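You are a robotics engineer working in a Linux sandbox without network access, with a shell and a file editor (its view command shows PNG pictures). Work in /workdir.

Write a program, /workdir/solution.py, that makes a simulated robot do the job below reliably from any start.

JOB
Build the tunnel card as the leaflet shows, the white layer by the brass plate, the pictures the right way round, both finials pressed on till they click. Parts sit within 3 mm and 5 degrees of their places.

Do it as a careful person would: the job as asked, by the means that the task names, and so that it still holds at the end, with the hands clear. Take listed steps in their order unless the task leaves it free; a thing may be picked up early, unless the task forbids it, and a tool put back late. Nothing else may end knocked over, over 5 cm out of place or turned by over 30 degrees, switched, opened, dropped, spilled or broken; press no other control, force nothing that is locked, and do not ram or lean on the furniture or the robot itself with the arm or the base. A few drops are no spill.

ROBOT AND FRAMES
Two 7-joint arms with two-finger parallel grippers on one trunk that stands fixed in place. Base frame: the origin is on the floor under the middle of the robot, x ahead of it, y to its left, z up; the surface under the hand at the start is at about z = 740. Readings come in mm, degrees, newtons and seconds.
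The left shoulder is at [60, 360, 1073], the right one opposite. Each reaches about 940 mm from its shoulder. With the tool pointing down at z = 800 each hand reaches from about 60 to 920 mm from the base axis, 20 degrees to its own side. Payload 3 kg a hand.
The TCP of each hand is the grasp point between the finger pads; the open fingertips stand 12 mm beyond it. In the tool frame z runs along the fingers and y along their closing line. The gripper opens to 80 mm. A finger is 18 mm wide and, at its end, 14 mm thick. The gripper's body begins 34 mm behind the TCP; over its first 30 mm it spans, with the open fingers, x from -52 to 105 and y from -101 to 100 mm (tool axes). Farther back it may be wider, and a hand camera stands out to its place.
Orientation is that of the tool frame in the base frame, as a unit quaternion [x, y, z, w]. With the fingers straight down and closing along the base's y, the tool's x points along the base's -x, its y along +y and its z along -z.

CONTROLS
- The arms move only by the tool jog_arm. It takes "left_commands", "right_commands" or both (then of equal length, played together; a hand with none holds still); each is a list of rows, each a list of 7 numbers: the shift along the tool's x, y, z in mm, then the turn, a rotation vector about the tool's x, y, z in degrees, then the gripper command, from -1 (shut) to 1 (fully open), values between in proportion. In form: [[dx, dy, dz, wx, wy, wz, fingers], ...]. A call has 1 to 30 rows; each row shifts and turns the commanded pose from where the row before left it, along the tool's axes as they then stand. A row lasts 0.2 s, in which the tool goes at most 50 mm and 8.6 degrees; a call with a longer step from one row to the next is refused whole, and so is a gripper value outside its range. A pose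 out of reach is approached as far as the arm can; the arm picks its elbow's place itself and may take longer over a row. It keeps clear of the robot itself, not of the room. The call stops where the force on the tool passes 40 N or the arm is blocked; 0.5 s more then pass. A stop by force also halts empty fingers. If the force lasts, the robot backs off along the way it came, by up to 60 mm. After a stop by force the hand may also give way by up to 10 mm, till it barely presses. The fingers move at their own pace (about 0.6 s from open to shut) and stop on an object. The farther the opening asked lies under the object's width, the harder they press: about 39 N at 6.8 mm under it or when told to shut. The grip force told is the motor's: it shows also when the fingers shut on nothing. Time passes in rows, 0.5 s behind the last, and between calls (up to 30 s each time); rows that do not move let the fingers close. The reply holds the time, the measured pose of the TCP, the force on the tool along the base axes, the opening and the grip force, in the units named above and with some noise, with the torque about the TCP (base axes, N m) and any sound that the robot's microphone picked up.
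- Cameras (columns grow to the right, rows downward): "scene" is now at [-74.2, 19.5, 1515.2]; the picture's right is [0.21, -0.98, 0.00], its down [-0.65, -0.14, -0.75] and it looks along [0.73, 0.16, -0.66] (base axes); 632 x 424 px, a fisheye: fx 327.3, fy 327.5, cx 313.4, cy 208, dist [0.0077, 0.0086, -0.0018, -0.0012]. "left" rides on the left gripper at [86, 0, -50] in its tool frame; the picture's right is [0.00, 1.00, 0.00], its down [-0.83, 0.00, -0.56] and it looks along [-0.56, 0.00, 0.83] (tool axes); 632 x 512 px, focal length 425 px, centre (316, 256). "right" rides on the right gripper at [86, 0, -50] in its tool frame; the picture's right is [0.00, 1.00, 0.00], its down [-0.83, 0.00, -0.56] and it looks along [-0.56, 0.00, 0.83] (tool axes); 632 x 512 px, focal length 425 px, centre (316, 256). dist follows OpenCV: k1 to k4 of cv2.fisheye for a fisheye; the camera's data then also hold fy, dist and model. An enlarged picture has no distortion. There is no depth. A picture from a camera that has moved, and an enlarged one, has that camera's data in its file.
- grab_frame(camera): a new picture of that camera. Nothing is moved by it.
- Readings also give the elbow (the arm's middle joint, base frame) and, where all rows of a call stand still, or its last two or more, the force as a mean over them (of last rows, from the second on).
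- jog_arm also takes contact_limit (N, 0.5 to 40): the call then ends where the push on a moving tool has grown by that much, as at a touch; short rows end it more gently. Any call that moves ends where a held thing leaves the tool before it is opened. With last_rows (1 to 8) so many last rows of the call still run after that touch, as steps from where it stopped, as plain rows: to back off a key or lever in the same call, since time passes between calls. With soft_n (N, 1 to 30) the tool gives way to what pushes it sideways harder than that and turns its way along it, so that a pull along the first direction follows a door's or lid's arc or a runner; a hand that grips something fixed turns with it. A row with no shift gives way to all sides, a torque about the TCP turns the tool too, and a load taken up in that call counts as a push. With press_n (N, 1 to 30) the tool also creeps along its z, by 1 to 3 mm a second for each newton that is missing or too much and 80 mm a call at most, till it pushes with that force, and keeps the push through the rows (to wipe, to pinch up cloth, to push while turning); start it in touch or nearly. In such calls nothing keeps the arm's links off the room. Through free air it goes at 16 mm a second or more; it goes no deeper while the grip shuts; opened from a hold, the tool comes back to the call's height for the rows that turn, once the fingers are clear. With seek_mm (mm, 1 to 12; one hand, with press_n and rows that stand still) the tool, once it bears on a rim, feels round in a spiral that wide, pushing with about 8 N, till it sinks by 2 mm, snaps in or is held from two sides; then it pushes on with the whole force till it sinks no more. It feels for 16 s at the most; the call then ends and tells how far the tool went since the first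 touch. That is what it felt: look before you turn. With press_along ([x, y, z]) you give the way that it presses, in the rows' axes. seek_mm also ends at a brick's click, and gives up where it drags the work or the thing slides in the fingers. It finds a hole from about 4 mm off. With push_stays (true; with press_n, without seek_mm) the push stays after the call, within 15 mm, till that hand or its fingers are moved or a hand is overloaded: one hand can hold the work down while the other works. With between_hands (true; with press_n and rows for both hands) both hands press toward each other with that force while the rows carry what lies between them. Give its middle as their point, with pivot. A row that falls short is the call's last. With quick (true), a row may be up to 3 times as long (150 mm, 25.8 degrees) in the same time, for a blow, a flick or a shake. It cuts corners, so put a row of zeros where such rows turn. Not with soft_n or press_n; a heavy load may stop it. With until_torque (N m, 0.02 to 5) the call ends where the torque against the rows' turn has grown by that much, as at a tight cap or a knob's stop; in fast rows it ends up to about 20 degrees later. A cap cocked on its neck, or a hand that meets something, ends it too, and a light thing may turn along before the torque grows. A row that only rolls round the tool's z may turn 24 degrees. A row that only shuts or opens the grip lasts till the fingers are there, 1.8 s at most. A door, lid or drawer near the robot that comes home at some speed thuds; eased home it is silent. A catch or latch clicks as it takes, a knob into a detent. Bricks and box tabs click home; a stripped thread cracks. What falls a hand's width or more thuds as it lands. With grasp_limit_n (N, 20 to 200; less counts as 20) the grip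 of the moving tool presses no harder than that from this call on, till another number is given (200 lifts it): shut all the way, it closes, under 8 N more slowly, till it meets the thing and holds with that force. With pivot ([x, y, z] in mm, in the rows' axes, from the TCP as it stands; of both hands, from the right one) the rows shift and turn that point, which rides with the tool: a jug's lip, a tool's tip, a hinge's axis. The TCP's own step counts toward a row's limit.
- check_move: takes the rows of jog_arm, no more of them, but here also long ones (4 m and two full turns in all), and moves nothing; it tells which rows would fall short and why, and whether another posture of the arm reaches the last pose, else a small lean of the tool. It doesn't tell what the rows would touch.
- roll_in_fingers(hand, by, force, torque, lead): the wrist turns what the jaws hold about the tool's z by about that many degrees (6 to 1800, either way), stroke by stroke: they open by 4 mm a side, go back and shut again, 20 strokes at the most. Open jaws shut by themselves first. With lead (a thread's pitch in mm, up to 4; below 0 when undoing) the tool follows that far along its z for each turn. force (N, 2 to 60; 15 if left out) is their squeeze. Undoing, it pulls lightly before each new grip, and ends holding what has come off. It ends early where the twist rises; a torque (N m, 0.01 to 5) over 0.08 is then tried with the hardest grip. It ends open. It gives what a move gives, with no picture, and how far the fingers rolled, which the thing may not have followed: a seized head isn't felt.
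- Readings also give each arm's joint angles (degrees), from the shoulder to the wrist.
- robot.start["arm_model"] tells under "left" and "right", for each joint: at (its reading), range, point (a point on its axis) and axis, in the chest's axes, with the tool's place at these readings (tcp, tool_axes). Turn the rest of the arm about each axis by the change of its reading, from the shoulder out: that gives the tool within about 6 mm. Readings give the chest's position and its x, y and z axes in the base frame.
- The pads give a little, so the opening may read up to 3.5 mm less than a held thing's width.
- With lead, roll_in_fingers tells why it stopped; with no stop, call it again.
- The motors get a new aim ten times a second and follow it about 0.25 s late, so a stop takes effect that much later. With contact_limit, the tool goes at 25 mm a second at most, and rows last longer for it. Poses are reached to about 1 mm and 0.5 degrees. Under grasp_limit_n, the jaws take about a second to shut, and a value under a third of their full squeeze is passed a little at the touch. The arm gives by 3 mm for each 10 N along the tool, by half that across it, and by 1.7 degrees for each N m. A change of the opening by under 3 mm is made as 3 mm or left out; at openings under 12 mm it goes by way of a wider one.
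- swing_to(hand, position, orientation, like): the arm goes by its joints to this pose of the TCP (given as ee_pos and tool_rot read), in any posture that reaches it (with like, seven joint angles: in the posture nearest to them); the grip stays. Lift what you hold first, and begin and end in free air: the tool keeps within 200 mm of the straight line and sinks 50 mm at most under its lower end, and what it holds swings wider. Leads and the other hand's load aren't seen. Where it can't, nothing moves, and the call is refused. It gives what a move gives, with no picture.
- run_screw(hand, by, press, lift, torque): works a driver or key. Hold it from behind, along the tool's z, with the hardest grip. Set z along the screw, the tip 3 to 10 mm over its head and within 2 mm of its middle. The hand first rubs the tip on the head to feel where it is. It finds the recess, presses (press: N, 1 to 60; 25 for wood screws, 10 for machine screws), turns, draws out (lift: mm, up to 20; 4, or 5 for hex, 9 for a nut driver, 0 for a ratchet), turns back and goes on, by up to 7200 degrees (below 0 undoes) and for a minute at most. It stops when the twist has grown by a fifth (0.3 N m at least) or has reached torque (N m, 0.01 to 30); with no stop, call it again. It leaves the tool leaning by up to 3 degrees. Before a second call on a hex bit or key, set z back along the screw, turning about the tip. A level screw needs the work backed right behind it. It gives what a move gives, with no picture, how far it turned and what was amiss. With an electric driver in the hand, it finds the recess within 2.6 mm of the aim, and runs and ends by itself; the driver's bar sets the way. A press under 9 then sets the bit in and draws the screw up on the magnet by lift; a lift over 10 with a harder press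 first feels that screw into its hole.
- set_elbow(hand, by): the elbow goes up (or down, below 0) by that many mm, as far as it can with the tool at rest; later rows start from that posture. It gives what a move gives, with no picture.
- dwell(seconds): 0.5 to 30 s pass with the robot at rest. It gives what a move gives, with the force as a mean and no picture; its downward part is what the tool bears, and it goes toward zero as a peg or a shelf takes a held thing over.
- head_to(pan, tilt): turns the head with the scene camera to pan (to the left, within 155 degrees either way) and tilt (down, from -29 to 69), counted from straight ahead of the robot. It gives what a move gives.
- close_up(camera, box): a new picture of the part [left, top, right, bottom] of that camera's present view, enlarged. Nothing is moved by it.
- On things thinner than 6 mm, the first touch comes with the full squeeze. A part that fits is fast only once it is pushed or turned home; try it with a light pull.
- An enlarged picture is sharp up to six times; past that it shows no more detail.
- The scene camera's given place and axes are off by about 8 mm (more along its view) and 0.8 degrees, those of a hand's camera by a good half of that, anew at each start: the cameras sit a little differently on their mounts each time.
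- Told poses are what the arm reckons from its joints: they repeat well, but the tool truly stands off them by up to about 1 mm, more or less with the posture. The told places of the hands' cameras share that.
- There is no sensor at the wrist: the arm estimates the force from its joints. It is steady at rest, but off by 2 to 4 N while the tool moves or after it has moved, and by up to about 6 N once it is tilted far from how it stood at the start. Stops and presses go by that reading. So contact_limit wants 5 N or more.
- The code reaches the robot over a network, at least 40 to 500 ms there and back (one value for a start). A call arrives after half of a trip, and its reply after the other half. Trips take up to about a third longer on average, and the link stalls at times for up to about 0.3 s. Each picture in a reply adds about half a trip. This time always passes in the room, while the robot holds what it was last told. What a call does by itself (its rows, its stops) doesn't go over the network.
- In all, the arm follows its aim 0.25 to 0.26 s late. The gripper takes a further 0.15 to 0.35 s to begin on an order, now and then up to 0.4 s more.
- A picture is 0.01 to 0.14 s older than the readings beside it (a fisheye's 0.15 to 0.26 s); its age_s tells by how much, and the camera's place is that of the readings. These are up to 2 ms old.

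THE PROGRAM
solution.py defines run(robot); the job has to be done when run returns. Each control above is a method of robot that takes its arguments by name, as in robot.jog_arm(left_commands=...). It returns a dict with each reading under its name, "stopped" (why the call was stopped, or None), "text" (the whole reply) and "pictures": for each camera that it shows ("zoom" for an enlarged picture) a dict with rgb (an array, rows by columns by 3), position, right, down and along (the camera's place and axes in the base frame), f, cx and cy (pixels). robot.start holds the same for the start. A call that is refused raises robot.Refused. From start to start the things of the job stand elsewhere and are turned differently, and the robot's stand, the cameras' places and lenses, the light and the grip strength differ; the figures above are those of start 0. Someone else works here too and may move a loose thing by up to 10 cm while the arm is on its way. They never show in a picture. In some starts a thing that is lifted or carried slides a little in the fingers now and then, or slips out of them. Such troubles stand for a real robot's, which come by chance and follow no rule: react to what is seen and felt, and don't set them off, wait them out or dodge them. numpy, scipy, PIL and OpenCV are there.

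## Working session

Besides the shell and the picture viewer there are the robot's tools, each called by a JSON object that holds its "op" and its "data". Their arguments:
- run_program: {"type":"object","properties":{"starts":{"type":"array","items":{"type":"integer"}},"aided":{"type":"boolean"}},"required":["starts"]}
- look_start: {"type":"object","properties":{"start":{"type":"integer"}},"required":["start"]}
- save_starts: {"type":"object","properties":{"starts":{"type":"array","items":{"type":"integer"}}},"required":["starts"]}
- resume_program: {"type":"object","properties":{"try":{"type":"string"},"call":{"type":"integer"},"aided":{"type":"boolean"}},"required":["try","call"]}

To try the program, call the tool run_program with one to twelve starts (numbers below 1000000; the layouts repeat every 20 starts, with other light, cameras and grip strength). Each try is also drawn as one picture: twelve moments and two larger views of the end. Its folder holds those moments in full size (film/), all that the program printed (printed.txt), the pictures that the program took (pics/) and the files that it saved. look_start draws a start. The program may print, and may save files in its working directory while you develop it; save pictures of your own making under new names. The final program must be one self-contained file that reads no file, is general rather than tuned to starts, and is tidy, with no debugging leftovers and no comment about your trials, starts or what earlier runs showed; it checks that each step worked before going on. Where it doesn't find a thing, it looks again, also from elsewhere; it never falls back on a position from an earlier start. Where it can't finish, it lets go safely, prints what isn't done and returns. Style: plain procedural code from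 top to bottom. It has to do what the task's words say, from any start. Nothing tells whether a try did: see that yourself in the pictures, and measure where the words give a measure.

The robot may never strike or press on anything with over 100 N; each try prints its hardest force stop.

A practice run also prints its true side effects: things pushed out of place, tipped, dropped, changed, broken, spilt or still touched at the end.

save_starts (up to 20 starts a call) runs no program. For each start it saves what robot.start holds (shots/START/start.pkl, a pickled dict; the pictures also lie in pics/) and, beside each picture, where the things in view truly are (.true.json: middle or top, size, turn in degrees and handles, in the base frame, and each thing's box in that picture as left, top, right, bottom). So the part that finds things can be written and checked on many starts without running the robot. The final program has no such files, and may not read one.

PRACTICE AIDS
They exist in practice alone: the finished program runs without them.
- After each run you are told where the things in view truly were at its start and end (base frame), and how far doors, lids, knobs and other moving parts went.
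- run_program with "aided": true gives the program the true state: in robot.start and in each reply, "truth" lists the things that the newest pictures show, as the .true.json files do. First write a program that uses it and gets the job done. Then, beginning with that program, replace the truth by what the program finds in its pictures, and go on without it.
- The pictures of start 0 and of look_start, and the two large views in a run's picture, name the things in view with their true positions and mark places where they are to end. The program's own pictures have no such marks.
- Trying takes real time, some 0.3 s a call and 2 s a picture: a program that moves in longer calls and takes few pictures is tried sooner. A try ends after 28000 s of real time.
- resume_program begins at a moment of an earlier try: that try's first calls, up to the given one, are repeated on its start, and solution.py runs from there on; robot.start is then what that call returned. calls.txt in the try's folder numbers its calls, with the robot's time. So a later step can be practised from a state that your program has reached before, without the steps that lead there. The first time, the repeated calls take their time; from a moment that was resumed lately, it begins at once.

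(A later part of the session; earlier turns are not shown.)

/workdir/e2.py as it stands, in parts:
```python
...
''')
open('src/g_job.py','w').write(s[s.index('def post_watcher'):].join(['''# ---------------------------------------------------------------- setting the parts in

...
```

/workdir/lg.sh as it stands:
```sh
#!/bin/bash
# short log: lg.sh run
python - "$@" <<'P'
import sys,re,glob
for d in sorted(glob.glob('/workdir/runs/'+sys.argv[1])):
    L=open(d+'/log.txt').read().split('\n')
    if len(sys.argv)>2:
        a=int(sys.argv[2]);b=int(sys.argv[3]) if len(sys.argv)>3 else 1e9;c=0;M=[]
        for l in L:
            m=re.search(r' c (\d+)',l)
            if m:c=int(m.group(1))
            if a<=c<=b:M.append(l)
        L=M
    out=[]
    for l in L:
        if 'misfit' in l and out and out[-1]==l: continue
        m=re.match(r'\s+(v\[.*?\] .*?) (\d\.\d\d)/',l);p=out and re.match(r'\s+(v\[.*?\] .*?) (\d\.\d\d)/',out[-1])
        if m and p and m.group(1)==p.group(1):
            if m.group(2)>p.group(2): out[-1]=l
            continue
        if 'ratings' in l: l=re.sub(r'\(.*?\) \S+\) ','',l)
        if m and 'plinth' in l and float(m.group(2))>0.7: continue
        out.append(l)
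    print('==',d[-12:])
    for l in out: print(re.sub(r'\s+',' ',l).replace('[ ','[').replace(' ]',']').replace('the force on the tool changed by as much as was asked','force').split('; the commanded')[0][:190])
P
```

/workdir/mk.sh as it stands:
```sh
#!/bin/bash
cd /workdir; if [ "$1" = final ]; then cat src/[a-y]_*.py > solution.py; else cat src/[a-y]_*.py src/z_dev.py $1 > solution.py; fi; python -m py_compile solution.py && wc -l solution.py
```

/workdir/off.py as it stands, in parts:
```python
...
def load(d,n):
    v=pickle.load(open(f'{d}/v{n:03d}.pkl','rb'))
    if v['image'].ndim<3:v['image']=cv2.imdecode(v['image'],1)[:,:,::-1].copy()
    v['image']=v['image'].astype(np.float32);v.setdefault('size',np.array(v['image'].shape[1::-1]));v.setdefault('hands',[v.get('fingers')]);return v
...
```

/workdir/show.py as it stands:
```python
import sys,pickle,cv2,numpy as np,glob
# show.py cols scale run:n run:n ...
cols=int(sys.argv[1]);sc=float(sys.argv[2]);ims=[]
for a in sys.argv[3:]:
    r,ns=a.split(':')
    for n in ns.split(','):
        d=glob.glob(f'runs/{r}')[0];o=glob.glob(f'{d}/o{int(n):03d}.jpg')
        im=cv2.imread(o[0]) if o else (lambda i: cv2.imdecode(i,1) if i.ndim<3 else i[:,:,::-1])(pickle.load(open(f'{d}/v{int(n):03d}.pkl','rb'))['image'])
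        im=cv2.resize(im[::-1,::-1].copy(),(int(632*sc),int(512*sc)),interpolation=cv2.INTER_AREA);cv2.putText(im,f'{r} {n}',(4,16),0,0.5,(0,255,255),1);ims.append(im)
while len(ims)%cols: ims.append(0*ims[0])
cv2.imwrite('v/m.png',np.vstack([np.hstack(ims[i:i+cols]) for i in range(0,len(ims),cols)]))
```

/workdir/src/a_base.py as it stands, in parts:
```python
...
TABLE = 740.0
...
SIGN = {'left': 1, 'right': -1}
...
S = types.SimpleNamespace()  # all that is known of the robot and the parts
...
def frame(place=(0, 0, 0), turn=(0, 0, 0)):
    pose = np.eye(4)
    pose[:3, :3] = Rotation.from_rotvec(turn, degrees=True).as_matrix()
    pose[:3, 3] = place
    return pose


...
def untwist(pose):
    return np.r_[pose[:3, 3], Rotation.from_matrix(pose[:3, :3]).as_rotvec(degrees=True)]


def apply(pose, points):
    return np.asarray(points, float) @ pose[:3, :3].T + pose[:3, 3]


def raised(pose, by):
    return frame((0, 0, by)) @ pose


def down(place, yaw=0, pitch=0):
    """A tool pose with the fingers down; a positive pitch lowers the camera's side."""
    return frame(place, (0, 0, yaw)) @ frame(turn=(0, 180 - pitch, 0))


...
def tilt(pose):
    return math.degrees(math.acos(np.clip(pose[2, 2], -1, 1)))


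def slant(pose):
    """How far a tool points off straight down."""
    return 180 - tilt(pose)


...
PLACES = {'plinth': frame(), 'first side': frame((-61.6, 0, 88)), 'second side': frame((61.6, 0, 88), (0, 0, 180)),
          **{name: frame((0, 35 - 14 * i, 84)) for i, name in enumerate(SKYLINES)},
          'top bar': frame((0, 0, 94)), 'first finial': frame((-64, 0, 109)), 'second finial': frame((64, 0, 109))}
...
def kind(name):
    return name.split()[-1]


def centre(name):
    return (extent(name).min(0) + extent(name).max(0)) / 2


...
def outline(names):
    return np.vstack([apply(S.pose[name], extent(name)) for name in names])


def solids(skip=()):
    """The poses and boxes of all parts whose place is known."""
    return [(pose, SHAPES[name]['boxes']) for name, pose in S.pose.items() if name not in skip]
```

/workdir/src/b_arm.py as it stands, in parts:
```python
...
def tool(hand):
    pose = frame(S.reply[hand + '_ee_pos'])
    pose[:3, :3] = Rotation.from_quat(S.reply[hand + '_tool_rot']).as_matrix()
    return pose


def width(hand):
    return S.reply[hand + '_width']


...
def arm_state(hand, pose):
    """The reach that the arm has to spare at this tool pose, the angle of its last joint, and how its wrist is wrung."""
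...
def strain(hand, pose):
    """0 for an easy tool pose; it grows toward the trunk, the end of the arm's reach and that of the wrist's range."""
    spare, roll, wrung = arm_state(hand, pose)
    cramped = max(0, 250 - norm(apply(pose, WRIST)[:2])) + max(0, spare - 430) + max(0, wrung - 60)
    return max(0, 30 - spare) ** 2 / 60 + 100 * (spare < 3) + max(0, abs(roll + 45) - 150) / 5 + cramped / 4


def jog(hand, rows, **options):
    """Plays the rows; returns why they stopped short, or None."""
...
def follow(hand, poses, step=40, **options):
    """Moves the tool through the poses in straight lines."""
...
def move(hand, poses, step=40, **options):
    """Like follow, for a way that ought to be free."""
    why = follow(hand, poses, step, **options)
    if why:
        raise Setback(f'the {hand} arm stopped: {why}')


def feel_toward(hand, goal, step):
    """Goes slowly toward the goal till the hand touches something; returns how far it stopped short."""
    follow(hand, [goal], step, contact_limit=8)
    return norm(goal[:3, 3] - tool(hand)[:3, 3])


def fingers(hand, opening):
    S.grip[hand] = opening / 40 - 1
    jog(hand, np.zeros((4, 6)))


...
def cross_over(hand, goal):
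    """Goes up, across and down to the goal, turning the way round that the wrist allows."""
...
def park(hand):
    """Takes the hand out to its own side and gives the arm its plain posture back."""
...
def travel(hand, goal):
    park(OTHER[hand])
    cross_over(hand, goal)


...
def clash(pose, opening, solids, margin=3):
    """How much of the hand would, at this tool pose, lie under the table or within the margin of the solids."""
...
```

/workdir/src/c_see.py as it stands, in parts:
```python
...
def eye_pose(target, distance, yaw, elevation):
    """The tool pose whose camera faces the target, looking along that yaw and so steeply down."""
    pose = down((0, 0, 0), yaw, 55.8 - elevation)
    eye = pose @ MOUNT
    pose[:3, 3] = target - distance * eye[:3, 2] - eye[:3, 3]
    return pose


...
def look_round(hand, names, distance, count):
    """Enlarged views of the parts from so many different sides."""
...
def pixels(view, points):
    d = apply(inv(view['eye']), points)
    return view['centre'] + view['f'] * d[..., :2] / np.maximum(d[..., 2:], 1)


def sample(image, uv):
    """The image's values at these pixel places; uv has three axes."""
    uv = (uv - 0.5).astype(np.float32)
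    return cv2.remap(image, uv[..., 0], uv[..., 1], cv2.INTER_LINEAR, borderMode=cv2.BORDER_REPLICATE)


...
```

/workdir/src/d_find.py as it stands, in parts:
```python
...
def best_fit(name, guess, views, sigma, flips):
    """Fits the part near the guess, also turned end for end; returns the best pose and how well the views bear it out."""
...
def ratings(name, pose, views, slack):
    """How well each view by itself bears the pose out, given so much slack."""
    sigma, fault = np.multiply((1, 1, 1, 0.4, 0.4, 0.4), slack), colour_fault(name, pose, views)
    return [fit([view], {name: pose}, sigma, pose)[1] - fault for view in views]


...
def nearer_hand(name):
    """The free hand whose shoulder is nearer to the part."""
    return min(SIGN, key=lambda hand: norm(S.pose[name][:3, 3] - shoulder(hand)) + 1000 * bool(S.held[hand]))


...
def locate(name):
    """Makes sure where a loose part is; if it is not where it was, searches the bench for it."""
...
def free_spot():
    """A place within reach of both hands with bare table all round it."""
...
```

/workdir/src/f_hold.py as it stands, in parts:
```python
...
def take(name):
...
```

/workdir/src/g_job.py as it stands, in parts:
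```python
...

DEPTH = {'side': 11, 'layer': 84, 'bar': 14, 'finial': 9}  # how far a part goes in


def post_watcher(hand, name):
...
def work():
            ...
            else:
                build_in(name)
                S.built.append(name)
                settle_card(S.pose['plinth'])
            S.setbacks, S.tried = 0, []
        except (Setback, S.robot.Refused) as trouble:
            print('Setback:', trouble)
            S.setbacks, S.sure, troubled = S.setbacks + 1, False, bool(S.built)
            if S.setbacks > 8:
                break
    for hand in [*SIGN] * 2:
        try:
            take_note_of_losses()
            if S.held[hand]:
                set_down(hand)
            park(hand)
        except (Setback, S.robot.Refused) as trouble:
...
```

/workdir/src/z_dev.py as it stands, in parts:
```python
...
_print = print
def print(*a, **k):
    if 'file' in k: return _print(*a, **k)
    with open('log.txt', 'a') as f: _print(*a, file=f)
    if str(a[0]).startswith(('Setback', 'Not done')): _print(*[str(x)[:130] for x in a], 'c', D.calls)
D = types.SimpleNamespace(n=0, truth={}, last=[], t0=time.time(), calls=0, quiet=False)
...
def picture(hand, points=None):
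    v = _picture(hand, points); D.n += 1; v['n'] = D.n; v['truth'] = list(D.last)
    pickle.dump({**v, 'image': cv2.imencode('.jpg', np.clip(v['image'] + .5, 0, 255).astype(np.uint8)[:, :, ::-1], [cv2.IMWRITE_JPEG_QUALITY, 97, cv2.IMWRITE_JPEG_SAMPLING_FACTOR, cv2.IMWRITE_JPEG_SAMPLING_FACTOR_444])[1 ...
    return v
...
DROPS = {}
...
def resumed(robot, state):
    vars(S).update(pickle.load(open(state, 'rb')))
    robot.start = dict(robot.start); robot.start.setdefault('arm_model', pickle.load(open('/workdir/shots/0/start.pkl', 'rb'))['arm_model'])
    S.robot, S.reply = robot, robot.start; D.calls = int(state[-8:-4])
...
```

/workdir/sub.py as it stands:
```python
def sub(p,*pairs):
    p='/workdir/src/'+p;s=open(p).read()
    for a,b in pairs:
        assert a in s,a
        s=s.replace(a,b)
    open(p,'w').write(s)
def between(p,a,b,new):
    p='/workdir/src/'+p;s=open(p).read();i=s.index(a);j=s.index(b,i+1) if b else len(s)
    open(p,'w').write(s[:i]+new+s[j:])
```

```bash
cd /workdir && python - <<'E'
from sub import sub, between
between('d_find.py', "    views = look_round(nearer_hand(name), [name], 250, 2)", "def locate", '''    views, pose = look_round(nearer_hand(name), [name], 250, 2), S.pose[name]
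    for enough in (0.8, 0.75 if kind(name) == 'finial' else 0.62):
        if kind(name) == 'finial':
            options = [best_fit(name, pose, views, (4, 4, 4, 15, 15, 0), [(180, 0, 0)]),
                       best_fit(name, frame(apply(pose, centre(name)) - centre(name)), views, (4, 4, 4, 0, 0, 0), [(180, 0, 0)])]
            pose, rating = max(options, key=lambda option: option[1] + 0.1 * (abs(option[0][2, 2]) > 0.99999))
        elif tilt(pose) < 8:
            pose, rating = best_fit(name, pose, views, (4, 4, 2, 2, 1, 3) if enough == 0.8 else (5, 5, 5, 3, 3, 4), [(0, 0, 180)])
        else:
            pose, rating = best_fit(name, pose, views, (4, 4, 4, 4, 4, 4), [(0, 0, 180), (180, 0, 0), (0, 180, 0)])
        if max(rating, min(ratings(name, pose, views, 0.5))) > enough:
            S.pose[name] = pose
            return True
    return False


''')
E
grep -E 'build_in' runs/018_start107/log.txt | head -4; ls runs/018_start107/s*.pkl | head -5
cat > src/r6.py <<'E'
def _run(robot):
    resumed(robot, '/workdir/runs/018_start107/s0090.pkl')
    name = 'yellow layer'
    locate(name); take(name)
    hand = next(h for h in SIGN if S.held[h])
    spot = free_spot(); print('Setback spot', spot)
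    travel(hand, frame(spot + (0, 0, 80), (0, 0, 0)) @ down((0, 0, 0), 0) @ frame(turn=(35, 0, 0)))
    S.held[hand] = None
    fingers(hand, 40); jog(hand, np.zeros((5, 6)))
    locate(name)
    for s0, force in ((22, 20), (22, 200), (10, 200)):
        pose = S.pose[name]; options = []
        for a, b, c, h in itertools.product((1, -1), (1, -1), (1, -1), SIGN):
            u = np.array((-a, 0, -1)) / 2 ** .5; y = c * np.array((-a, 0, 1)) / 2 ** .5
            g = frame(np.array((60 * a, 0, 0)) + s0 * u); g[:3, :3] = np.column_stack([np.cross(y, b * Y), y, b * Y])
            at = pose @ g @ frame((0, 0, 1.2 - 12))
            if slant(at) < 20: options.append((strain(h, at) + clash(at, 80, solids([name])) + abs(at[1, 0]) + at[0, 0], h, at))
        _, hand, at = min(options, key=lambda o: o[0])
        fingers(hand, 2 * s0 + 34); travel(hand, raised(at, 15)); feel_toward(hand, raised(at, -3), 2)
        move(hand, [raised(tool(hand), 0.7)]); picture(hand, outline([name]))
        S.grip[hand] = -1; jog(hand, np.zeros((10, 6)), grasp_limit_n=force); print('Setback w', width(hand)); picture(hand, outline([name]))
        follow(hand, [raised(tool(hand), 30)], 5); jog(hand, np.zeros((5, 6))); print('Setback lifted w', width(hand)); picture(hand, outline([name]))
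        follow(hand, [raised(tool(hand), -27)], 5); fingers(hand, 80); locate(name)
E
```

```text
  build_in (first side) c 39 t 76.6
  build_in (second side) c 65 t 153.5
  build_in (yellow layer) c 92 t 201.9
  build_in (purple layer) c 119 t 252.2
runs/018_start107/s0039.pkl
runs/018_start107/s0065.pkl
runs/018_start107/s0092.pkl
runs/018_start107/s0119.pkl
runs/018_start107/s0145.pkl
```

```bash
cd /workdir && sed -i 's/s0090/s0092/' src/r6.py && ./mk.sh src/r6.py && sed -n 90,94p runs/018_start107/calls.txt | cut -c1-150
```

```text
1545 solution.py
90 201.9 s jog_arm
91 202.1 s close_up
92 202.6 s close_up
93 207.4 s jog_arm
94 209.4 s swing_to
```

{"op": "resume_program", "data": {"try": "018_start107", "call": 92, "aided": true}}

```text
start 107: the program ran to its end; ended at 536 s after 140 calls; force stops 2, the hardest at 40 N; side effects: none; picture: runs/019_start107/film.png
truly, at the start (base frame, mm): tunnel card plinth middle [705.0, 11.0, 750.0], turned -165.0 degrees; yellow sky layer middle [646.0, 179.0, 791.0], turned -90.0 degrees; purple cliff layer middle [772.0, 180.0, 791.0], turned -90.0 degrees; red boat layer middle [562.0, 178.0, 791.0], turned -90.0 degrees; blue wave layer middle [688.0, 179.0, 791.0], turned -90.0 degrees; green dune layer middle [605.0, 179.0, 791.0], turned -90.0 degrees; white window layer middle [728.0, 180.0, 791.0], turned -90.0 degrees; grooved side middle [731.0, -151.0, 806.0], turned -80.0 degrees; grooved side middle [746.0, -230.0, 806.0], turned -80.0 degrees; top bar middle [595.0, -217.0, 760.0], turned -80.0 degrees; blue finial middle [647.0, -183.0, 756.0], turned -80.0 degrees; blue finial middle [676.0, -246.0, 756.0], turned 138.0 degrees; frame rest middle [671.0, -203.0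, 750.0], turned -80.0 degrees; layer stand middle [667.0, 179.0, 751.0], turned -90.0 degrees; number five card middle [658.0, -403.0, 762.0], turned -90.0 degrees; number eight card middle [744.0, -403.0, 762.0], turned -90.0 degrees
truly, at the end (base frame, mm): tunnel card plinth middle [705.0, 11.0, 750.0], turned -165.0 degrees; yellow sky layer middle [387.0, -49.0, 741.0], turned 162.0 degrees; purple cliff layer middle [772.0, 180.0, 791.0], turned -90.0 degrees; red boat layer middle [562.0, 178.0, 791.0], turned -90.0 degrees; blue wave layer middle [688.0, 179.0, 791.0], turned -90.0 degrees; green dune layer middle [603.0, 179.0, 791.0], turned -90.0 degrees; white window layer middle [727.0, 180.0, 791.0], turned -90.0 degrees; grooved side middle [764.0, 27.0, 805.0], turned -165.0 degrees; grooved side middle [646.0, -5.0, 805.0], turned 16.0 degrees; top bar middle [595.0, -217.0, 760.0], turned -80.0 degrees; blue finial middle [647.0, -183.0, 756.0], turned -80.0 degrees; blue finial middle [676.0, -246.0, 756.0], turned 138.0 degrees; number nine card middle [658.0, -515.0, 762.0], turned -90.0 degrees; number five card middle [658.0, -403.0, 762.0], turned -90.0 degrees; layer stand middle [667.0, 179.0, 751.0], turned -90.0 degrees; number three card middle [744.0, -515.0, 762.0], turned -90.0 degrees
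Setback spot [460.   0. 740.] c 105
Setback w 0.0 c 142
Setback lifted w 0.0 c 145
Setback w 25.1 c 182
Setback lifted w 0.0 c 185
Setback w 30.8 c 222
Setback lifted w 0.0 c 225
end t 535.7 real 642 calls 232
```

```bash
cd /workdir && ls runs | tail -3 && ./lg.sh '019_start107' | grep -v ratings | tail -42 | cut -c1-170; awk '$2>=136 && $2<=146 || $2>=178 && $2<=186' runs/019_start107/jog.txt | cut -c1-170
```

```text
018_start106
018_start107
019_start107
 plan (yellow layer) -> (left ([0. 0. -3. 180. 0. 0.] 3 30 0.00) 0)
 v[3] yellow layer 0.87/[75] d [-0.2 -0.9 0.3 -0.3 -0. 0.1] vs [-0.7 0.5 0.3] tilt 0/0 yaw -90/-90
Setback spot [460. 0. 740.]
 v[4, 5] yellow layer 0.40/[97, 92] d [-3.9 -0.3 -8.5 0.6 0.9 2.] vs [4.1 -7.5 53.9] tilt 144/90 yaw 178/178
 v[4, 5] yellow layer 0.40/[95, 91] d [0.7 0. 1.1 0. 0. 0.] vs [-1.1 -6.9 54.5] tilt 36/90 yaw 178/178
 inspect (yellow layer) -> False
 survey () c 112 t 245.2
 cand yellow layer False [6, 7, 8, 9, 10, 11, 12, 13] | 0.37 vs [50.6 335.1 49.2] tilt 1/90 yaw 90/178 | 0.36 vs [51.2 297.5 49.8] tilt 0/90 yaw -90/178 | 0.32 vs [51. 37
 cand yellow layer True [6, 7, 8, 9, 10, 11, 12, 13] | 0.74 vs [-0.4 -0.1 0.4] tilt 90/90 yaw 178/178 | 0.46 vs [143.2 -428.9 41.8] tilt 14/90 yaw -91/178 | 0.45 vs [-135
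 v[14, 15] yellow layer 0.83/[101, 104] d [-0.7 0.3 -0.1 -0. -0.2 -0.5] vs [0.3 -0.3 0.7] tilt 90/90 yaw 178/178
 inspect (yellow layer) -> True
 [stopped] stopped in row 10 (left hand): force
Setback w 0.0
Setback lifted w 0.0
 v[19, 20] yellow layer 0.36/[101, 103] d [0. -0.6 20.4 -0.3 6.5 0.4] vs [23.5 -2.7 1.4] tilt 90/90 yaw 172/172
 v[19, 20] yellow layer 0.36/[101, 103] d [-0.2 0.2 0.1 0.1 0.2 -0.3] vs [23.7 -2.9 1.2] tilt 90/90 yaw 171/172
 inspect (yellow layer) -> False
 survey () c 152 t 346.1
 cand yellow layer False [21, 22, 23, 24, 25, 26, 27, 28] | 0.47 vs [-106.3 -25.1 48.9] tilt 2/90 yaw -90/172 | 0.43 vs [-106.2 7.7 49.] tilt 3/90 yaw -89/172 | 0.31 vs [
 cand yellow layer True [21, 22, 23, 24, 25, 26, 27, 28] | 0.74 vs [-0.7 0.9 0.7] tilt 90/90 yaw 171/172 | 0.52 vs [-106.5 -20. 47.] tilt 4/90 yaw -90/172 | 0.47 vs [-108
 v[29, 30] yellow layer 0.71/[103, 105] d [-0.5 -0.2 -0.5 -0.1 -0.1 -0.6] vs [-0.3 0.3 0.5] tilt 90/90 yaw 171/172
 v[29, 30] yellow layer 0.71/[103, 105] d [0. -0. -0. -0. 0. -0.] vs [-0.3 0.3 0.5] tilt 90/90 yaw 171/172
 inspect (yellow layer) -> True
 [stopped] stopped in row 1 (left hand): the force on the tool passed its limit at 40 N (the readings are from after the stop)
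Setback w 25.1
Setback lifted w 0.0
 v[34, 35] yellow layer 0.36/[102, 100] d [-3.6 -0.9 -16.4 0.1 5.9 -0.2] vs [19.7 -4.4 1.4] tilt 90/90 yaw -15/165
 v[34, 35] yellow layer 0.40/[103, 103] d [4.2 0.2 0.1 0.1 0.2 -0.2] vs [15.6 -3.5 1.2] tilt 90/90 yaw 165/165
 inspect (yellow layer) -> False
 survey () c 192 t 440.0
 cand yellow layer False [36, 37, 38, 39, 40, 41, 42, 43] | 0.29 vs [-80.7 146.7 50.3] tilt 2/90 yaw -91/165 | 0.29 vs [102.6 394.3 49.5] tilt 3/90 yaw -90/165 | 0.23 vs 
 cand yellow layer True [36, 37, 38, 39, 40, 41, 42, 43] | 0.71 vs [-0.7 0.8 1.] tilt 90/90 yaw 165/165 | 0.44 vs [194.7 -385.7 37.4] tilt 164/90 yaw -92/165 | 0.35 vs [-
 v[44, 45] yellow layer 0.80/[103, 105] d [-0.5 -0. -0.3 0. -0.1 -0.6] vs [-0.3 0.4 0.9] tilt 90/90 yaw 165/165
 v[44, 45] yellow layer 0.80/[103, 105] d [-0. -0. -0. 0. 0. -0.] vs [-0.3 0.4 0.9] tilt 90/90 yaw 165/165
 inspect (yellow layer) -> True
 [stopped] stopped in row 1 (left hand): the force on the tool passed its limit at 40 N (the readings are from after the stop)
Setback w 30.8
Setback lifted w 0.0
 v[49, 50] yellow layer 0.50/[106, 100] d [-15.1 0.5 -16.2 -0.2 3.9 0.1] vs [4. -1.4 0.5] tilt 90/90 yaw -19/162
 v[49, 50] yellow layer 0.76/[104, 100] d [4.7 0. 0. 0. 0.1 -0.1] vs [-0.5 0.2 0.5] tilt 90/90 yaw 161/162
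 inspect (yellow layer) -> True

left 137 4 [472.3  50.  903.1 139.2 112.4  -2.5] [ 16.  10.  20. 134.  -3.  36. -64.] 292 [ 0.4  0.1 -0.1] 79.8 None
left 138 26 [506.4  13.7 767.4 -65.7 167.5  -0.5] [ 38.  34.   0. 122.  -0.  24.  81.] 233 [0.9 0.  0.8] 79.8 None
left 139 11 [506.   14.7 752.3 -65.7 167.5  -0.4] [ 38.  36.   0. 122.  -0.  22.  81.] 230 [ 0.4 -1.2  0.9] 79.8 stopped in row 10 (left hand): the force on the tool chan
left 140 2 [505.9  14.6 753.5 -65.7 167.5  -0.5] [ 38.  36.   0. 122.  -0.  22.  81.] 231 [ 0.2 -1.2 -0.4] 79.8 None
left 142 10 [505.9  14.6 753.4 -65.7 167.5  -0.5] [ 38.  36.   0. 122.  -0.  22.  81.] 231 [ 0.3 -1.2 -0.4] 0.0 None
left 144 8 [505.6  14.3 783.4 -65.7 167.5  -0.5] [ 38.  31.   0. 123.  -0.  25.  81.] 237 [ 0.1 -0.5 -1.4] 0.0 None
left 145 5 [505.6  14.3 783.3 -65.7 167.5  -0.5] [ 38.  31.   0. 123.  -0.  25.  81.] 237 [ 0.1 -0.4 -1.4] 0.0 None
left 178 25 [483.3  -8.7 767.2 -55.8 170.6  -0.4] [ 36.  33.   4. 123.  -7.  23.  82.] 237 [0.1 0.8 0.9] 80.2 None
left 179 10 [ 483.4   -8.6  751.8   55.9 -171.    -0. ] [ 36.  36.   4. 122.  -6.  23.  82.] 232 [-0.5  1.8  7.3] 80.2 None
left 180 2 [ 483.4   -8.6  751.8   55.9 -171.    -0. ] [ 36.  36.   4. 122.  -7.  23.  82.] 232 [-0.8  1.9  7.3] 80.2 None
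left 182 10 [ 483.3   -8.5  751.9   55.8 -170.8   -0.4] [ 36.  36.   5. 122.  -6.  23.  82.] 231 [-0.4  2.7  4.5] 25.1 stopped in row 1 (left hand): the force on the tool
left 184 7 [ 483.4   -8.7  782.    55.9 -170.9   -0.2] [ 35.  31.   5. 123.  -6.  26.  81.] 237 [ 0.7  0.1 -2.2] 0.0 None
left 185 5 [ 483.5   -8.8  781.9   55.9 -170.9   -0.2] [ 35.  31.   5. 123.  -6.  26.  81.] 237 [ 0.8  0.1 -2.2] 0.0 None
```

```bash
cd /workdir && ls runs/019_start107/*.pkl | grep '/s' ; sed -n '128,139p' runs/019_start107/calls.txt | tr '\n' ';'
cat > src/r6.py <<'E'
def _run(robot):
    resumed(robot, '/workdir/runs/018_start107/s0092.pkl')
    S.parked = {'left': False, 'right': False}; S.grip = {'left': 0., 'right': 0.}
    park('left'); park('right')
    r = robot.head_to(pan=0, tilt=69); cv2.imwrite('h0.png', robot.grab_frame(camera='scene')['pictures']['scene']['rgb'][:, :, ::-1])
    S.reply = r
    cross_over('left', eye_pose((300, 150, TABLE), 380, -110, 60)); picture('left')
    cross_over('left', eye_pose((280, 150, TABLE), 380, -20, 80)); picture('left')
    cross_over('left', down((380, 300, TABLE + 250)))
    for y, psi, lean, cam in itertools.product((0, 150), (0, 30, 55), (0, 20), (1, -1)):
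        z = np.array((math.cos(math.radians(psi)) * math.cos(math.radians(lean)), -math.sin(math.radians(psi)) * math.cos(math.radians(lean)), -math.sin(math.radians(lean))))
        x = np.cross(z, Z); x = cam * x / norm(x)
        at = frame((270, y, 741)); at[:3, :3] = np.column_stack([x, np.cross(z, x), z])
        d = untwist(inv(tool('left')) @ raised(at, 200))
        out = robot.check_move(left_commands=[[*d, 0.], [*(at[2, :3] * -200), 0, 0, 0, 0.]])
        print(y, psi, lean, cam, np.round(arm_state('left', at)), round(strain('left', at)), out['text'][:260].replace('\n', ' '))
E
./mk.sh src/r6.py
```

```text
128 278.0 s jog_arm;129 278.2 s grab_frame;130 280.6 s jog_arm;131 280.9 s grab_frame;132 302.8 s jog_arm;133 307.0 s jog_arm;134 307.2 s close_up;135 310.3 s jog_arm;136 310.6 s close_up;137 313.1 s jog_arm;138 319.0 s jog_arm;139 321.8 s jog_arm;1538 solution.py
```

{"op": "resume_program", "data": {"try": "019_start107", "call": 135, "aided": true}}

```text
start 107: the program ran to its end; ended at 335 s after 33 calls; force stops 0; side effects: none; picture: runs/020_start107/film.png
truly, at the start (base frame, mm): tunnel card plinth middle [705.0, 11.0, 750.0], turned -165.0 degrees; yellow sky layer middle [646.0, 179.0, 791.0], turned -90.0 degrees; purple cliff layer middle [772.0, 180.0, 791.0], turned -90.0 degrees; red boat layer middle [562.0, 178.0, 791.0], turned -90.0 degrees; blue wave layer middle [688.0, 179.0, 791.0], turned -90.0 degrees; green dune layer middle [605.0, 179.0, 791.0], turned -90.0 degrees; white window layer middle [728.0, 180.0, 791.0], turned -90.0 degrees; grooved side middle [731.0, -151.0, 806.0], turned -80.0 degrees; grooved side middle [746.0, -230.0, 806.0], turned -80.0 degrees; top bar middle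 [595.0, -217.0, 760.0], turned -80.0 degrees; blue finial middle [647.0, -183.0, 756.0], turned -80.0 degrees; blue finial middle [676.0, -246.0, 756.0], turned 138.0 degrees; frame rest middle [671.0, -203.0, 750.0], turned -80.0 degrees; layer stand middle [667.0, 179.0, 751.0], turned -90.0 degrees; number five card middle [658.0, -403.0, 762.0], turned -90.0 degrees; number eight card middle [744.0, -403.0, 762.0], turned -90.0 degrees
truly, at the end (base frame, mm): tunnel card plinth middle [705.0, 11.0, 750.0], turned -165.0 degrees; yellow sky layer middle [479.0, 3.0, 741.0], turned -173.0 degrees; purple cliff layer middle [772.0, 180.0, 791.0], turned -90.0 degrees; red boat layer middle [562.0, 178.0, 791.0], turned -90.0 degrees; blue wave layer middle [688.0, 179.0, 791.0], turned -90.0 degrees; green dune layer middle [603.0, 179.0, 791.0], turned -90.0 degrees; white window layer middle [727.0, 180.0, 791.0], turned -90.0 degrees; grooved side middle [764.0, 27.0, 805.0], turned -165.0 degrees; grooved side middle [646.0, -5.0, 805.0], turned 16.0 degrees; top bar middle [595.0, -217.0, 760.0], turned -80.0 degrees; blue finial middle [676.0, -246.0, 756.0], turned 138.0 degrees; number nine card middle [658.0, -515.0, 762.0], turned -90.0 degrees; number five card middle [658.0, -403.0, 762.0], turned -90.0 degrees; number three card middle [744.0, -515.0, 762.0], turned -90.0 degrees; number eight card middle [744.0, -403.0, 762.0], turned -90.0 degrees; card rest middle [750.0, -459.0, 748.0], turned -90.0 degrees
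end t 329.1 real 164 calls 125
```

```bash
cd /workdir && cut -c1-300 runs/020_start107/log.txt; python show.py 2 1 020_start107:1,2; python -c "
import cv2,numpy as np
a=cv2.imread('v/m.png');b=cv2.imread('runs/020_start107/h0.png');c=cv2.imread('runs/020_start107/film.png');print(c.shape)
import glob
f=sorted(glob.glob('runs/020_start107/film/*'));print(f)
d=cv2.resize(cv2.imread(f[-1]),(632,424))
cv2.imwrite('v/m.png',np.vstack([a,np.hstack([b,d])]))"
```

```text
0 0 0 1 [ 317. -111.   26.] 47 left hand would fall short: row 1, 2 (row 1: joint 4 at its end (1 is at the shoulder); short by 245.0 mm and 91.0 degrees; no clear posture reaches the last pose from here)
0 0 0 -1 [317.  69.  26.] 47 left hand would fall short: row 2 (row 2: the arm would meet the robot's body; short by 107.0 mm and 0.0 degrees; no clear posture reaches the last pose from here)
0 0 20 1 [ 359. -113.   33.] 44 left hand would fall short: row 1, 2 (row 1: joint 4 at its end (1 is at the shoulder); short by 223.0 mm and 75.0 degrees; no clear posture reaches the last pose from here)
0 0 20 -1 [359.  67.  33.] 44 left hand would fall short: row 2 (row 2: the arm would meet the robot's body; short by 73.0 mm and 0.0 degrees; no clear posture reaches the last pose from here)
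0 30 0 1 [ 379. -102.   20.] 28 left hand would fall short: row 1, 2 (row 1: joint 4 at its end (1 is at the shoulder); short by 234.0 mm and 75.0 degrees; no clear posture reaches the last pose from here)
0 30 0 -1 [379.  78.  20.] 28 left hand would fall short: row 1, 2 (row 1: joint 2, 4 at its end (1 is at the shoulder); short by 202.0 mm and 87.0 degrees; no clear posture reaches the last pose from here; it does with the tool turned by [11.0, 18.0, -21.0] degrees about the base axes)
0 30 20 1 [ 407. -103.   34.] 27 left hand would fall short: row 1, 2 (row 1: joint 4 at its end (1 is at the shoulder); short by 206.0 mm and 57.0 degrees; no clear posture reaches the last pose from here)
0 30 20 -1 [407.  77.  34.] 27 left hand would fall short: row 2 (row 2: joint 2, 5 at its end (1 is at the shoulder); short by 76.0 mm and 0.0 degrees; no clear posture reaches the last pose from here; it does with the tool turned by [-9.0, 5.0, -28.0] degrees about the base axes)
0 55 0 1 [397. -92.   4.] 6 left hand would fall short: row 1, 2 (row 1: joint 4 at its end (1 is at the shoulder); short by 212.0 mm and 62.0 degrees; no clear posture reaches the last pose from here; it does with the tool turned by [17.0, 12.0, -21.0] degrees about the base axes)
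0 55 0 -1 [397.  88.   4.] 6 left hand would fall short: row 1, 2 (row 1: joint 2, 4 at its end (1 is at the shoulder); short by 244.0 mm and 118.0 degrees; no clear posture reaches the last pose from here; it does with the tool turned by [12.0, 9.0, 0.0] degrees about the base axes)
0 55 20 1 [410. -92.   9.] 6 left hand would fall short: row 1, 2 (row 1: joint 4 at its end (1 is at the shoulder); short by 180.0 mm and 43.0 degrees; no clear posture reaches the last pose from here; it does with the tool turned by [-3.0, 4.0, -14.0] degrees about the base axes)
0 55 20 -1 [410.  88.   9.] 6 left hand would fall short: row 1, 2 (row 1: joint 2, 4 at its end (1 is at the shoulder); short by 221.0 mm and 104.0 degrees; another posture of the arm reaches the last pose)
150 0 0 1 [ 414. -101.   21.] 22 left hand would fall short: row 1, 2 (row 1: joint 4 at its end (1 is at the shoulder); short by 151.0 mm and 94.0 degrees; no clear posture reaches the last pose from here)
150 0 0 -1 [414.  79.  21.] 22 left hand would fall short: row 1, 2 (row 1: joint 2, 4 at its end (1 is at the shoulder); short by 124.0 mm and 78.0 degrees; no clear posture reaches the last pose from here)
150 0 20 1 [ 466. -102.   29.] 29 left hand would fall short: row 1, 2 (row 1: joint 2, 4 at its end (1 is at the shoulder); short by 142.0 mm and 80.0 degrees; no clear posture reaches the last pose from here)
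150 0 20 -1 [466.  78.  29.] 29 left hand would fall short: row 1, 2 (row 1: joint 2, 4 at its end (1 is at the shoulder); short by 116.0 mm and 66.0 degrees; no clear posture reaches the last pose from here)
150 30 0 1 [454. -94.   9.] 6 left hand would fall short: row 1, 2 (row 1: joint 4 at its end (1 is at the shoulder); short by 145.0 mm and 78.0 degrees; no clear posture reaches the last pose from here)
150 30 0 -1 [454.  86.   9.] 6 left hand would fall short: row 1, 2 (row 1: joint 2, 4 at its end (1 is at the shoulder); short by 146.0 mm and 105.0 degrees; no clear posture reaches the last pose from here)
150 30 20 1 [495. -94.  15.] 16 left hand would fall short: row 1, 2 (row 1: joint 4 at its end (1 is at the shoulder); short by 134.0 mm and 62.0 degrees; no clear posture reaches the last pose from here)
150 30 20 -1 [495.  86.  15.] 16 left hand would fall short: row 1, 2 (row 1: joint 2, 4 at its end (1 is at the shoulder); short by 137.0 mm and 94.0 degrees; no clear posture reaches the last pose from here; it does with the tool turned by [4.0, 22.0, -20.0] degrees about the base axes)
150 55 0 1 [457. -87.   6.] 7 left hand would fall short: row 1, 2 (row 1: joint 4 at its end (1 is at the shoulder); short by 133.0 mm and 65.0 degrees; no clear posture reaches the last pose from here; it does with the tool turned by [17.0, 12.0, -21.0] degrees about the base axes)
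150 55 0 -1 [457.  93.   6.] 7 left hand would fall short: row 1, 2 (row 1: joint 2, 4 at its end (1 is at the shoulder); short by 154.0 mm and 124.0 degrees; no clear posture reaches the last pose from here; it does with the tool turned by [-17.0, -12.0, -21.0] degrees about the base axes)
150 55 20 1 [496. -87.  11.] 16 left hand would fall short: row 1, 2 (row 1: joint 4 at its end (1 is at the shoulder); short by 121.0 mm and 48.0 degrees; no clear posture reaches the last pose from here; it does with the tool turned by [-6.0, 8.0, -28.0] degrees about the base axes)
150 55 20 -1 [496.  93.  11.] 16 left hand would fall short: row 1, 2 (row 1: joint 2, 4 at its end (1 is at the shoulder); short by 147.0 mm and 115.0 degrees; no clear posture reaches the last pose from here; it does with the tool turned by [-22.0, -6.0, -20.0] degrees about the base axes)
(1000, 1280, 3)
['runs/020_start107/film/00_202s.png', 'runs/020_start107/film/01_216s.png', 'runs/020_start107/film/02_228s.png', 'runs/020_start107/film/03_228s.png', 'runs/020_start107/film/04_241s.png', 'runs/020_start107/film/05_255s.png', 'runs/020_start107/film/06_271s.png', 'runs/020_start107/film/07_302s.png', 'runs/020_start107/film/08_317s.png', 'runs/020_start107/film/09_317s.png', 'runs/020_start107/film/10_334s.png', 'runs/020_start107/film/11_335s.png']
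```

View /workdir/v/m.png

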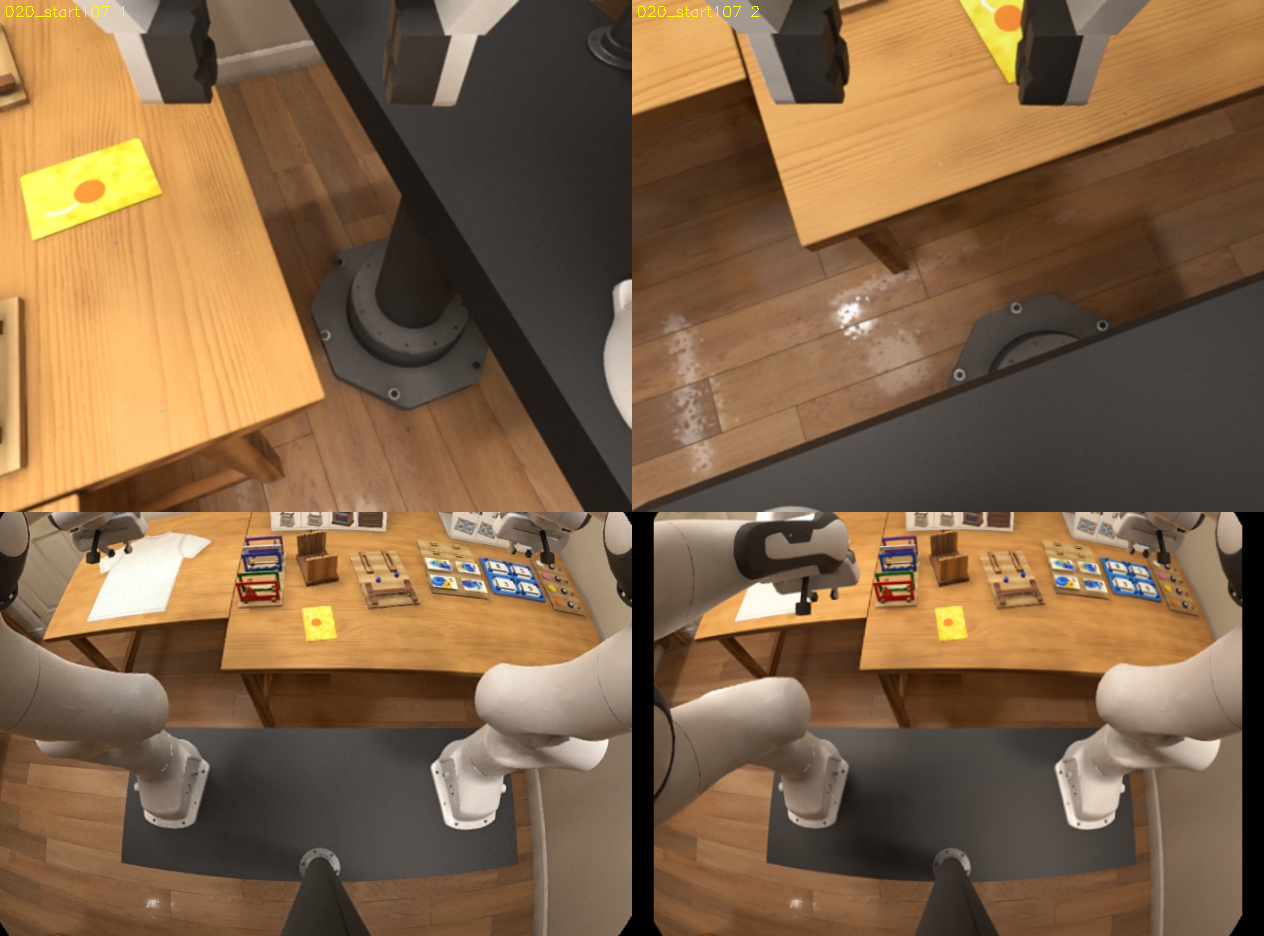

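```bash
cd /workdir && ./mk.sh final && cat > t23.py <<'E'
from off import *
for n in (1,2):
    v=load('runs/020_start107',n); xs=np.arange(120,400,1.)
    for y0 in (60,200):
        g=np.array([[(x,y,TABLE) for y in np.arange(y0-40,y0+41,4.)] for x in xs])
        p=np.log(sample(v['image'],pixels(v,g)).mean(1)+8); d=norm(p[2:]-p[:-2],axis=1)
        i=[k for k in np.argsort(-d)[:12] if d[k]==d[max(0,k-4):k+5].max()]
        print(n,y0,v['eye'][:3,3],[(xs[k+1],round(float(d[k]),2)) for k in i])
# front edge by the scene camera at each layout
out=[]
for k in range(20):
    st=pickle.load(open(f'shots/{k}/start.pkl','rb')); c=st['pictures']['scene']
    R=np.array([c['right'],c['down'],c['along']]); xs=np.arange(200,420,2.); r=[]
    for y0 in (-150,150):
        g=np.array([[(x,y,TABLE) for y in np.arange(y0-60,y0+61,4.)] for x in xs]); d=(g-c['position'])@R.T
        uv=cv2.fisheye.projectPoints(d.reshape(1,-1,3),np.zeros(3),np.zeros(3),np.array([[c['f'],0,c['cx']],[0,c.get('fy',c['f']),c['cy']],[0,0,1.]]),np.array(c['dist']))[0].reshape(len(xs),-1,2)
        p=np.log(sample(c['rgb'].astype(np.float32),uv).mean(1)+8); e=norm(p[3:]-p[:-3],axis=1); r.append(int(xs[e.argmax()+1]+1))
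    out.append(r)
print(out)
E
python t23.py
```

```text
1414 solution.py
1 60 [ 363.    332.03 1069.78] [(np.float64(192.0), 1.19), (np.float64(161.0), 0.78), (np.float64(330.0), 0.67)]
1 200 [ 363.    332.03 1069.78] [(np.float64(330.0), 1.35), (np.float64(161.0), 0.82), (np.float64(317.0), 0.48), (np.float64(292.0), 0.26), (np.float64(282.0), 0.26)]
2 60 [ 214.22  170.31 1114.78] [(np.float64(328.0), 1.49), (np.float64(161.0), 0.7), (np.float64(168.0), 0.66)]
2 200 [ 214.22  170.31 1114.78] [(np.float64(329.0), 1.54), (np.float64(169.0), 0.83), (np.float64(162.0), 0.74), (np.float64(247.0), 0.43), (np.float64(199.0), 0.37)]
[[331, 331], [325, 323], [231, 231], [225, 227], [213, 213], [203, 205], [365, 413], [337, 337], [275, 277], [325, 325], [285, 287], [227, 225], [297, 293], [335, 339], [259, 345], [237, 239], [267, 269], [321, 227], [227, 227], [319, 321]]
```

```bash
cd /workdir && python - <<'E'
from sub import sub
sub('g_job.py', ("            if S.setbacks > 8:", "            if S.setbacks > PATIENCE:"),
 ("DEPTH = {'side': 11, 'layer': 84, 'bar': 14, 'finial': 9}  # how far a part goes in\n", "DEPTH = {'side': 11, 'layer': 84, 'bar': 14, 'finial': 9}  # how far a part goes in\nPATIENCE = 8  # setbacks in a row before the job is given up\n"))
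E
cat > src/r5.py <<'E'
PATIENCE = 3
_work = work
def work():
    rng = np.random.default_rng(int(abs(sum(S.robot.start['right_ee_pos']) * 1000 + S.robot.start['pictures']['scene']['rgb'].sum())) % 2 ** 31)
    names = list(PLACES)
    for name in [*rng.choice(names[3:9], 3, replace=False), names[9], *names[10:]]:
        if rng.random() < 0.8: DROPS[str(name)] = int(rng.integers(6, 22))
    print('Setback plan', {k[:8]: v for k, v in DROPS.items()})
    for _ in range(4):
        _work()
        left = [n for n in PLACES if n not in S.built]
        if not left or kind(left[0]) in ('side', 'plinth', 'bar'): break
        S.skipped = getattr(S, 'skipped', []) + [left[0]]; del PLACES[left[0]]; S.setbacks = 0; S.tried = []
    print('Not done: skipped', getattr(S, 'skipped', []))
_print0 = print
def print(*a, **k):
    if 'file' not in k and str(a[0]).startswith('Setback') and 'plan' not in str(a[0]):
        with open('log.txt', 'a') as f: _print(*a, 'c', D.calls, file=f)
    else: _print0(*a, **k)
E
./mk.sh src/r5.py
```

```text
1542 solution.py
```

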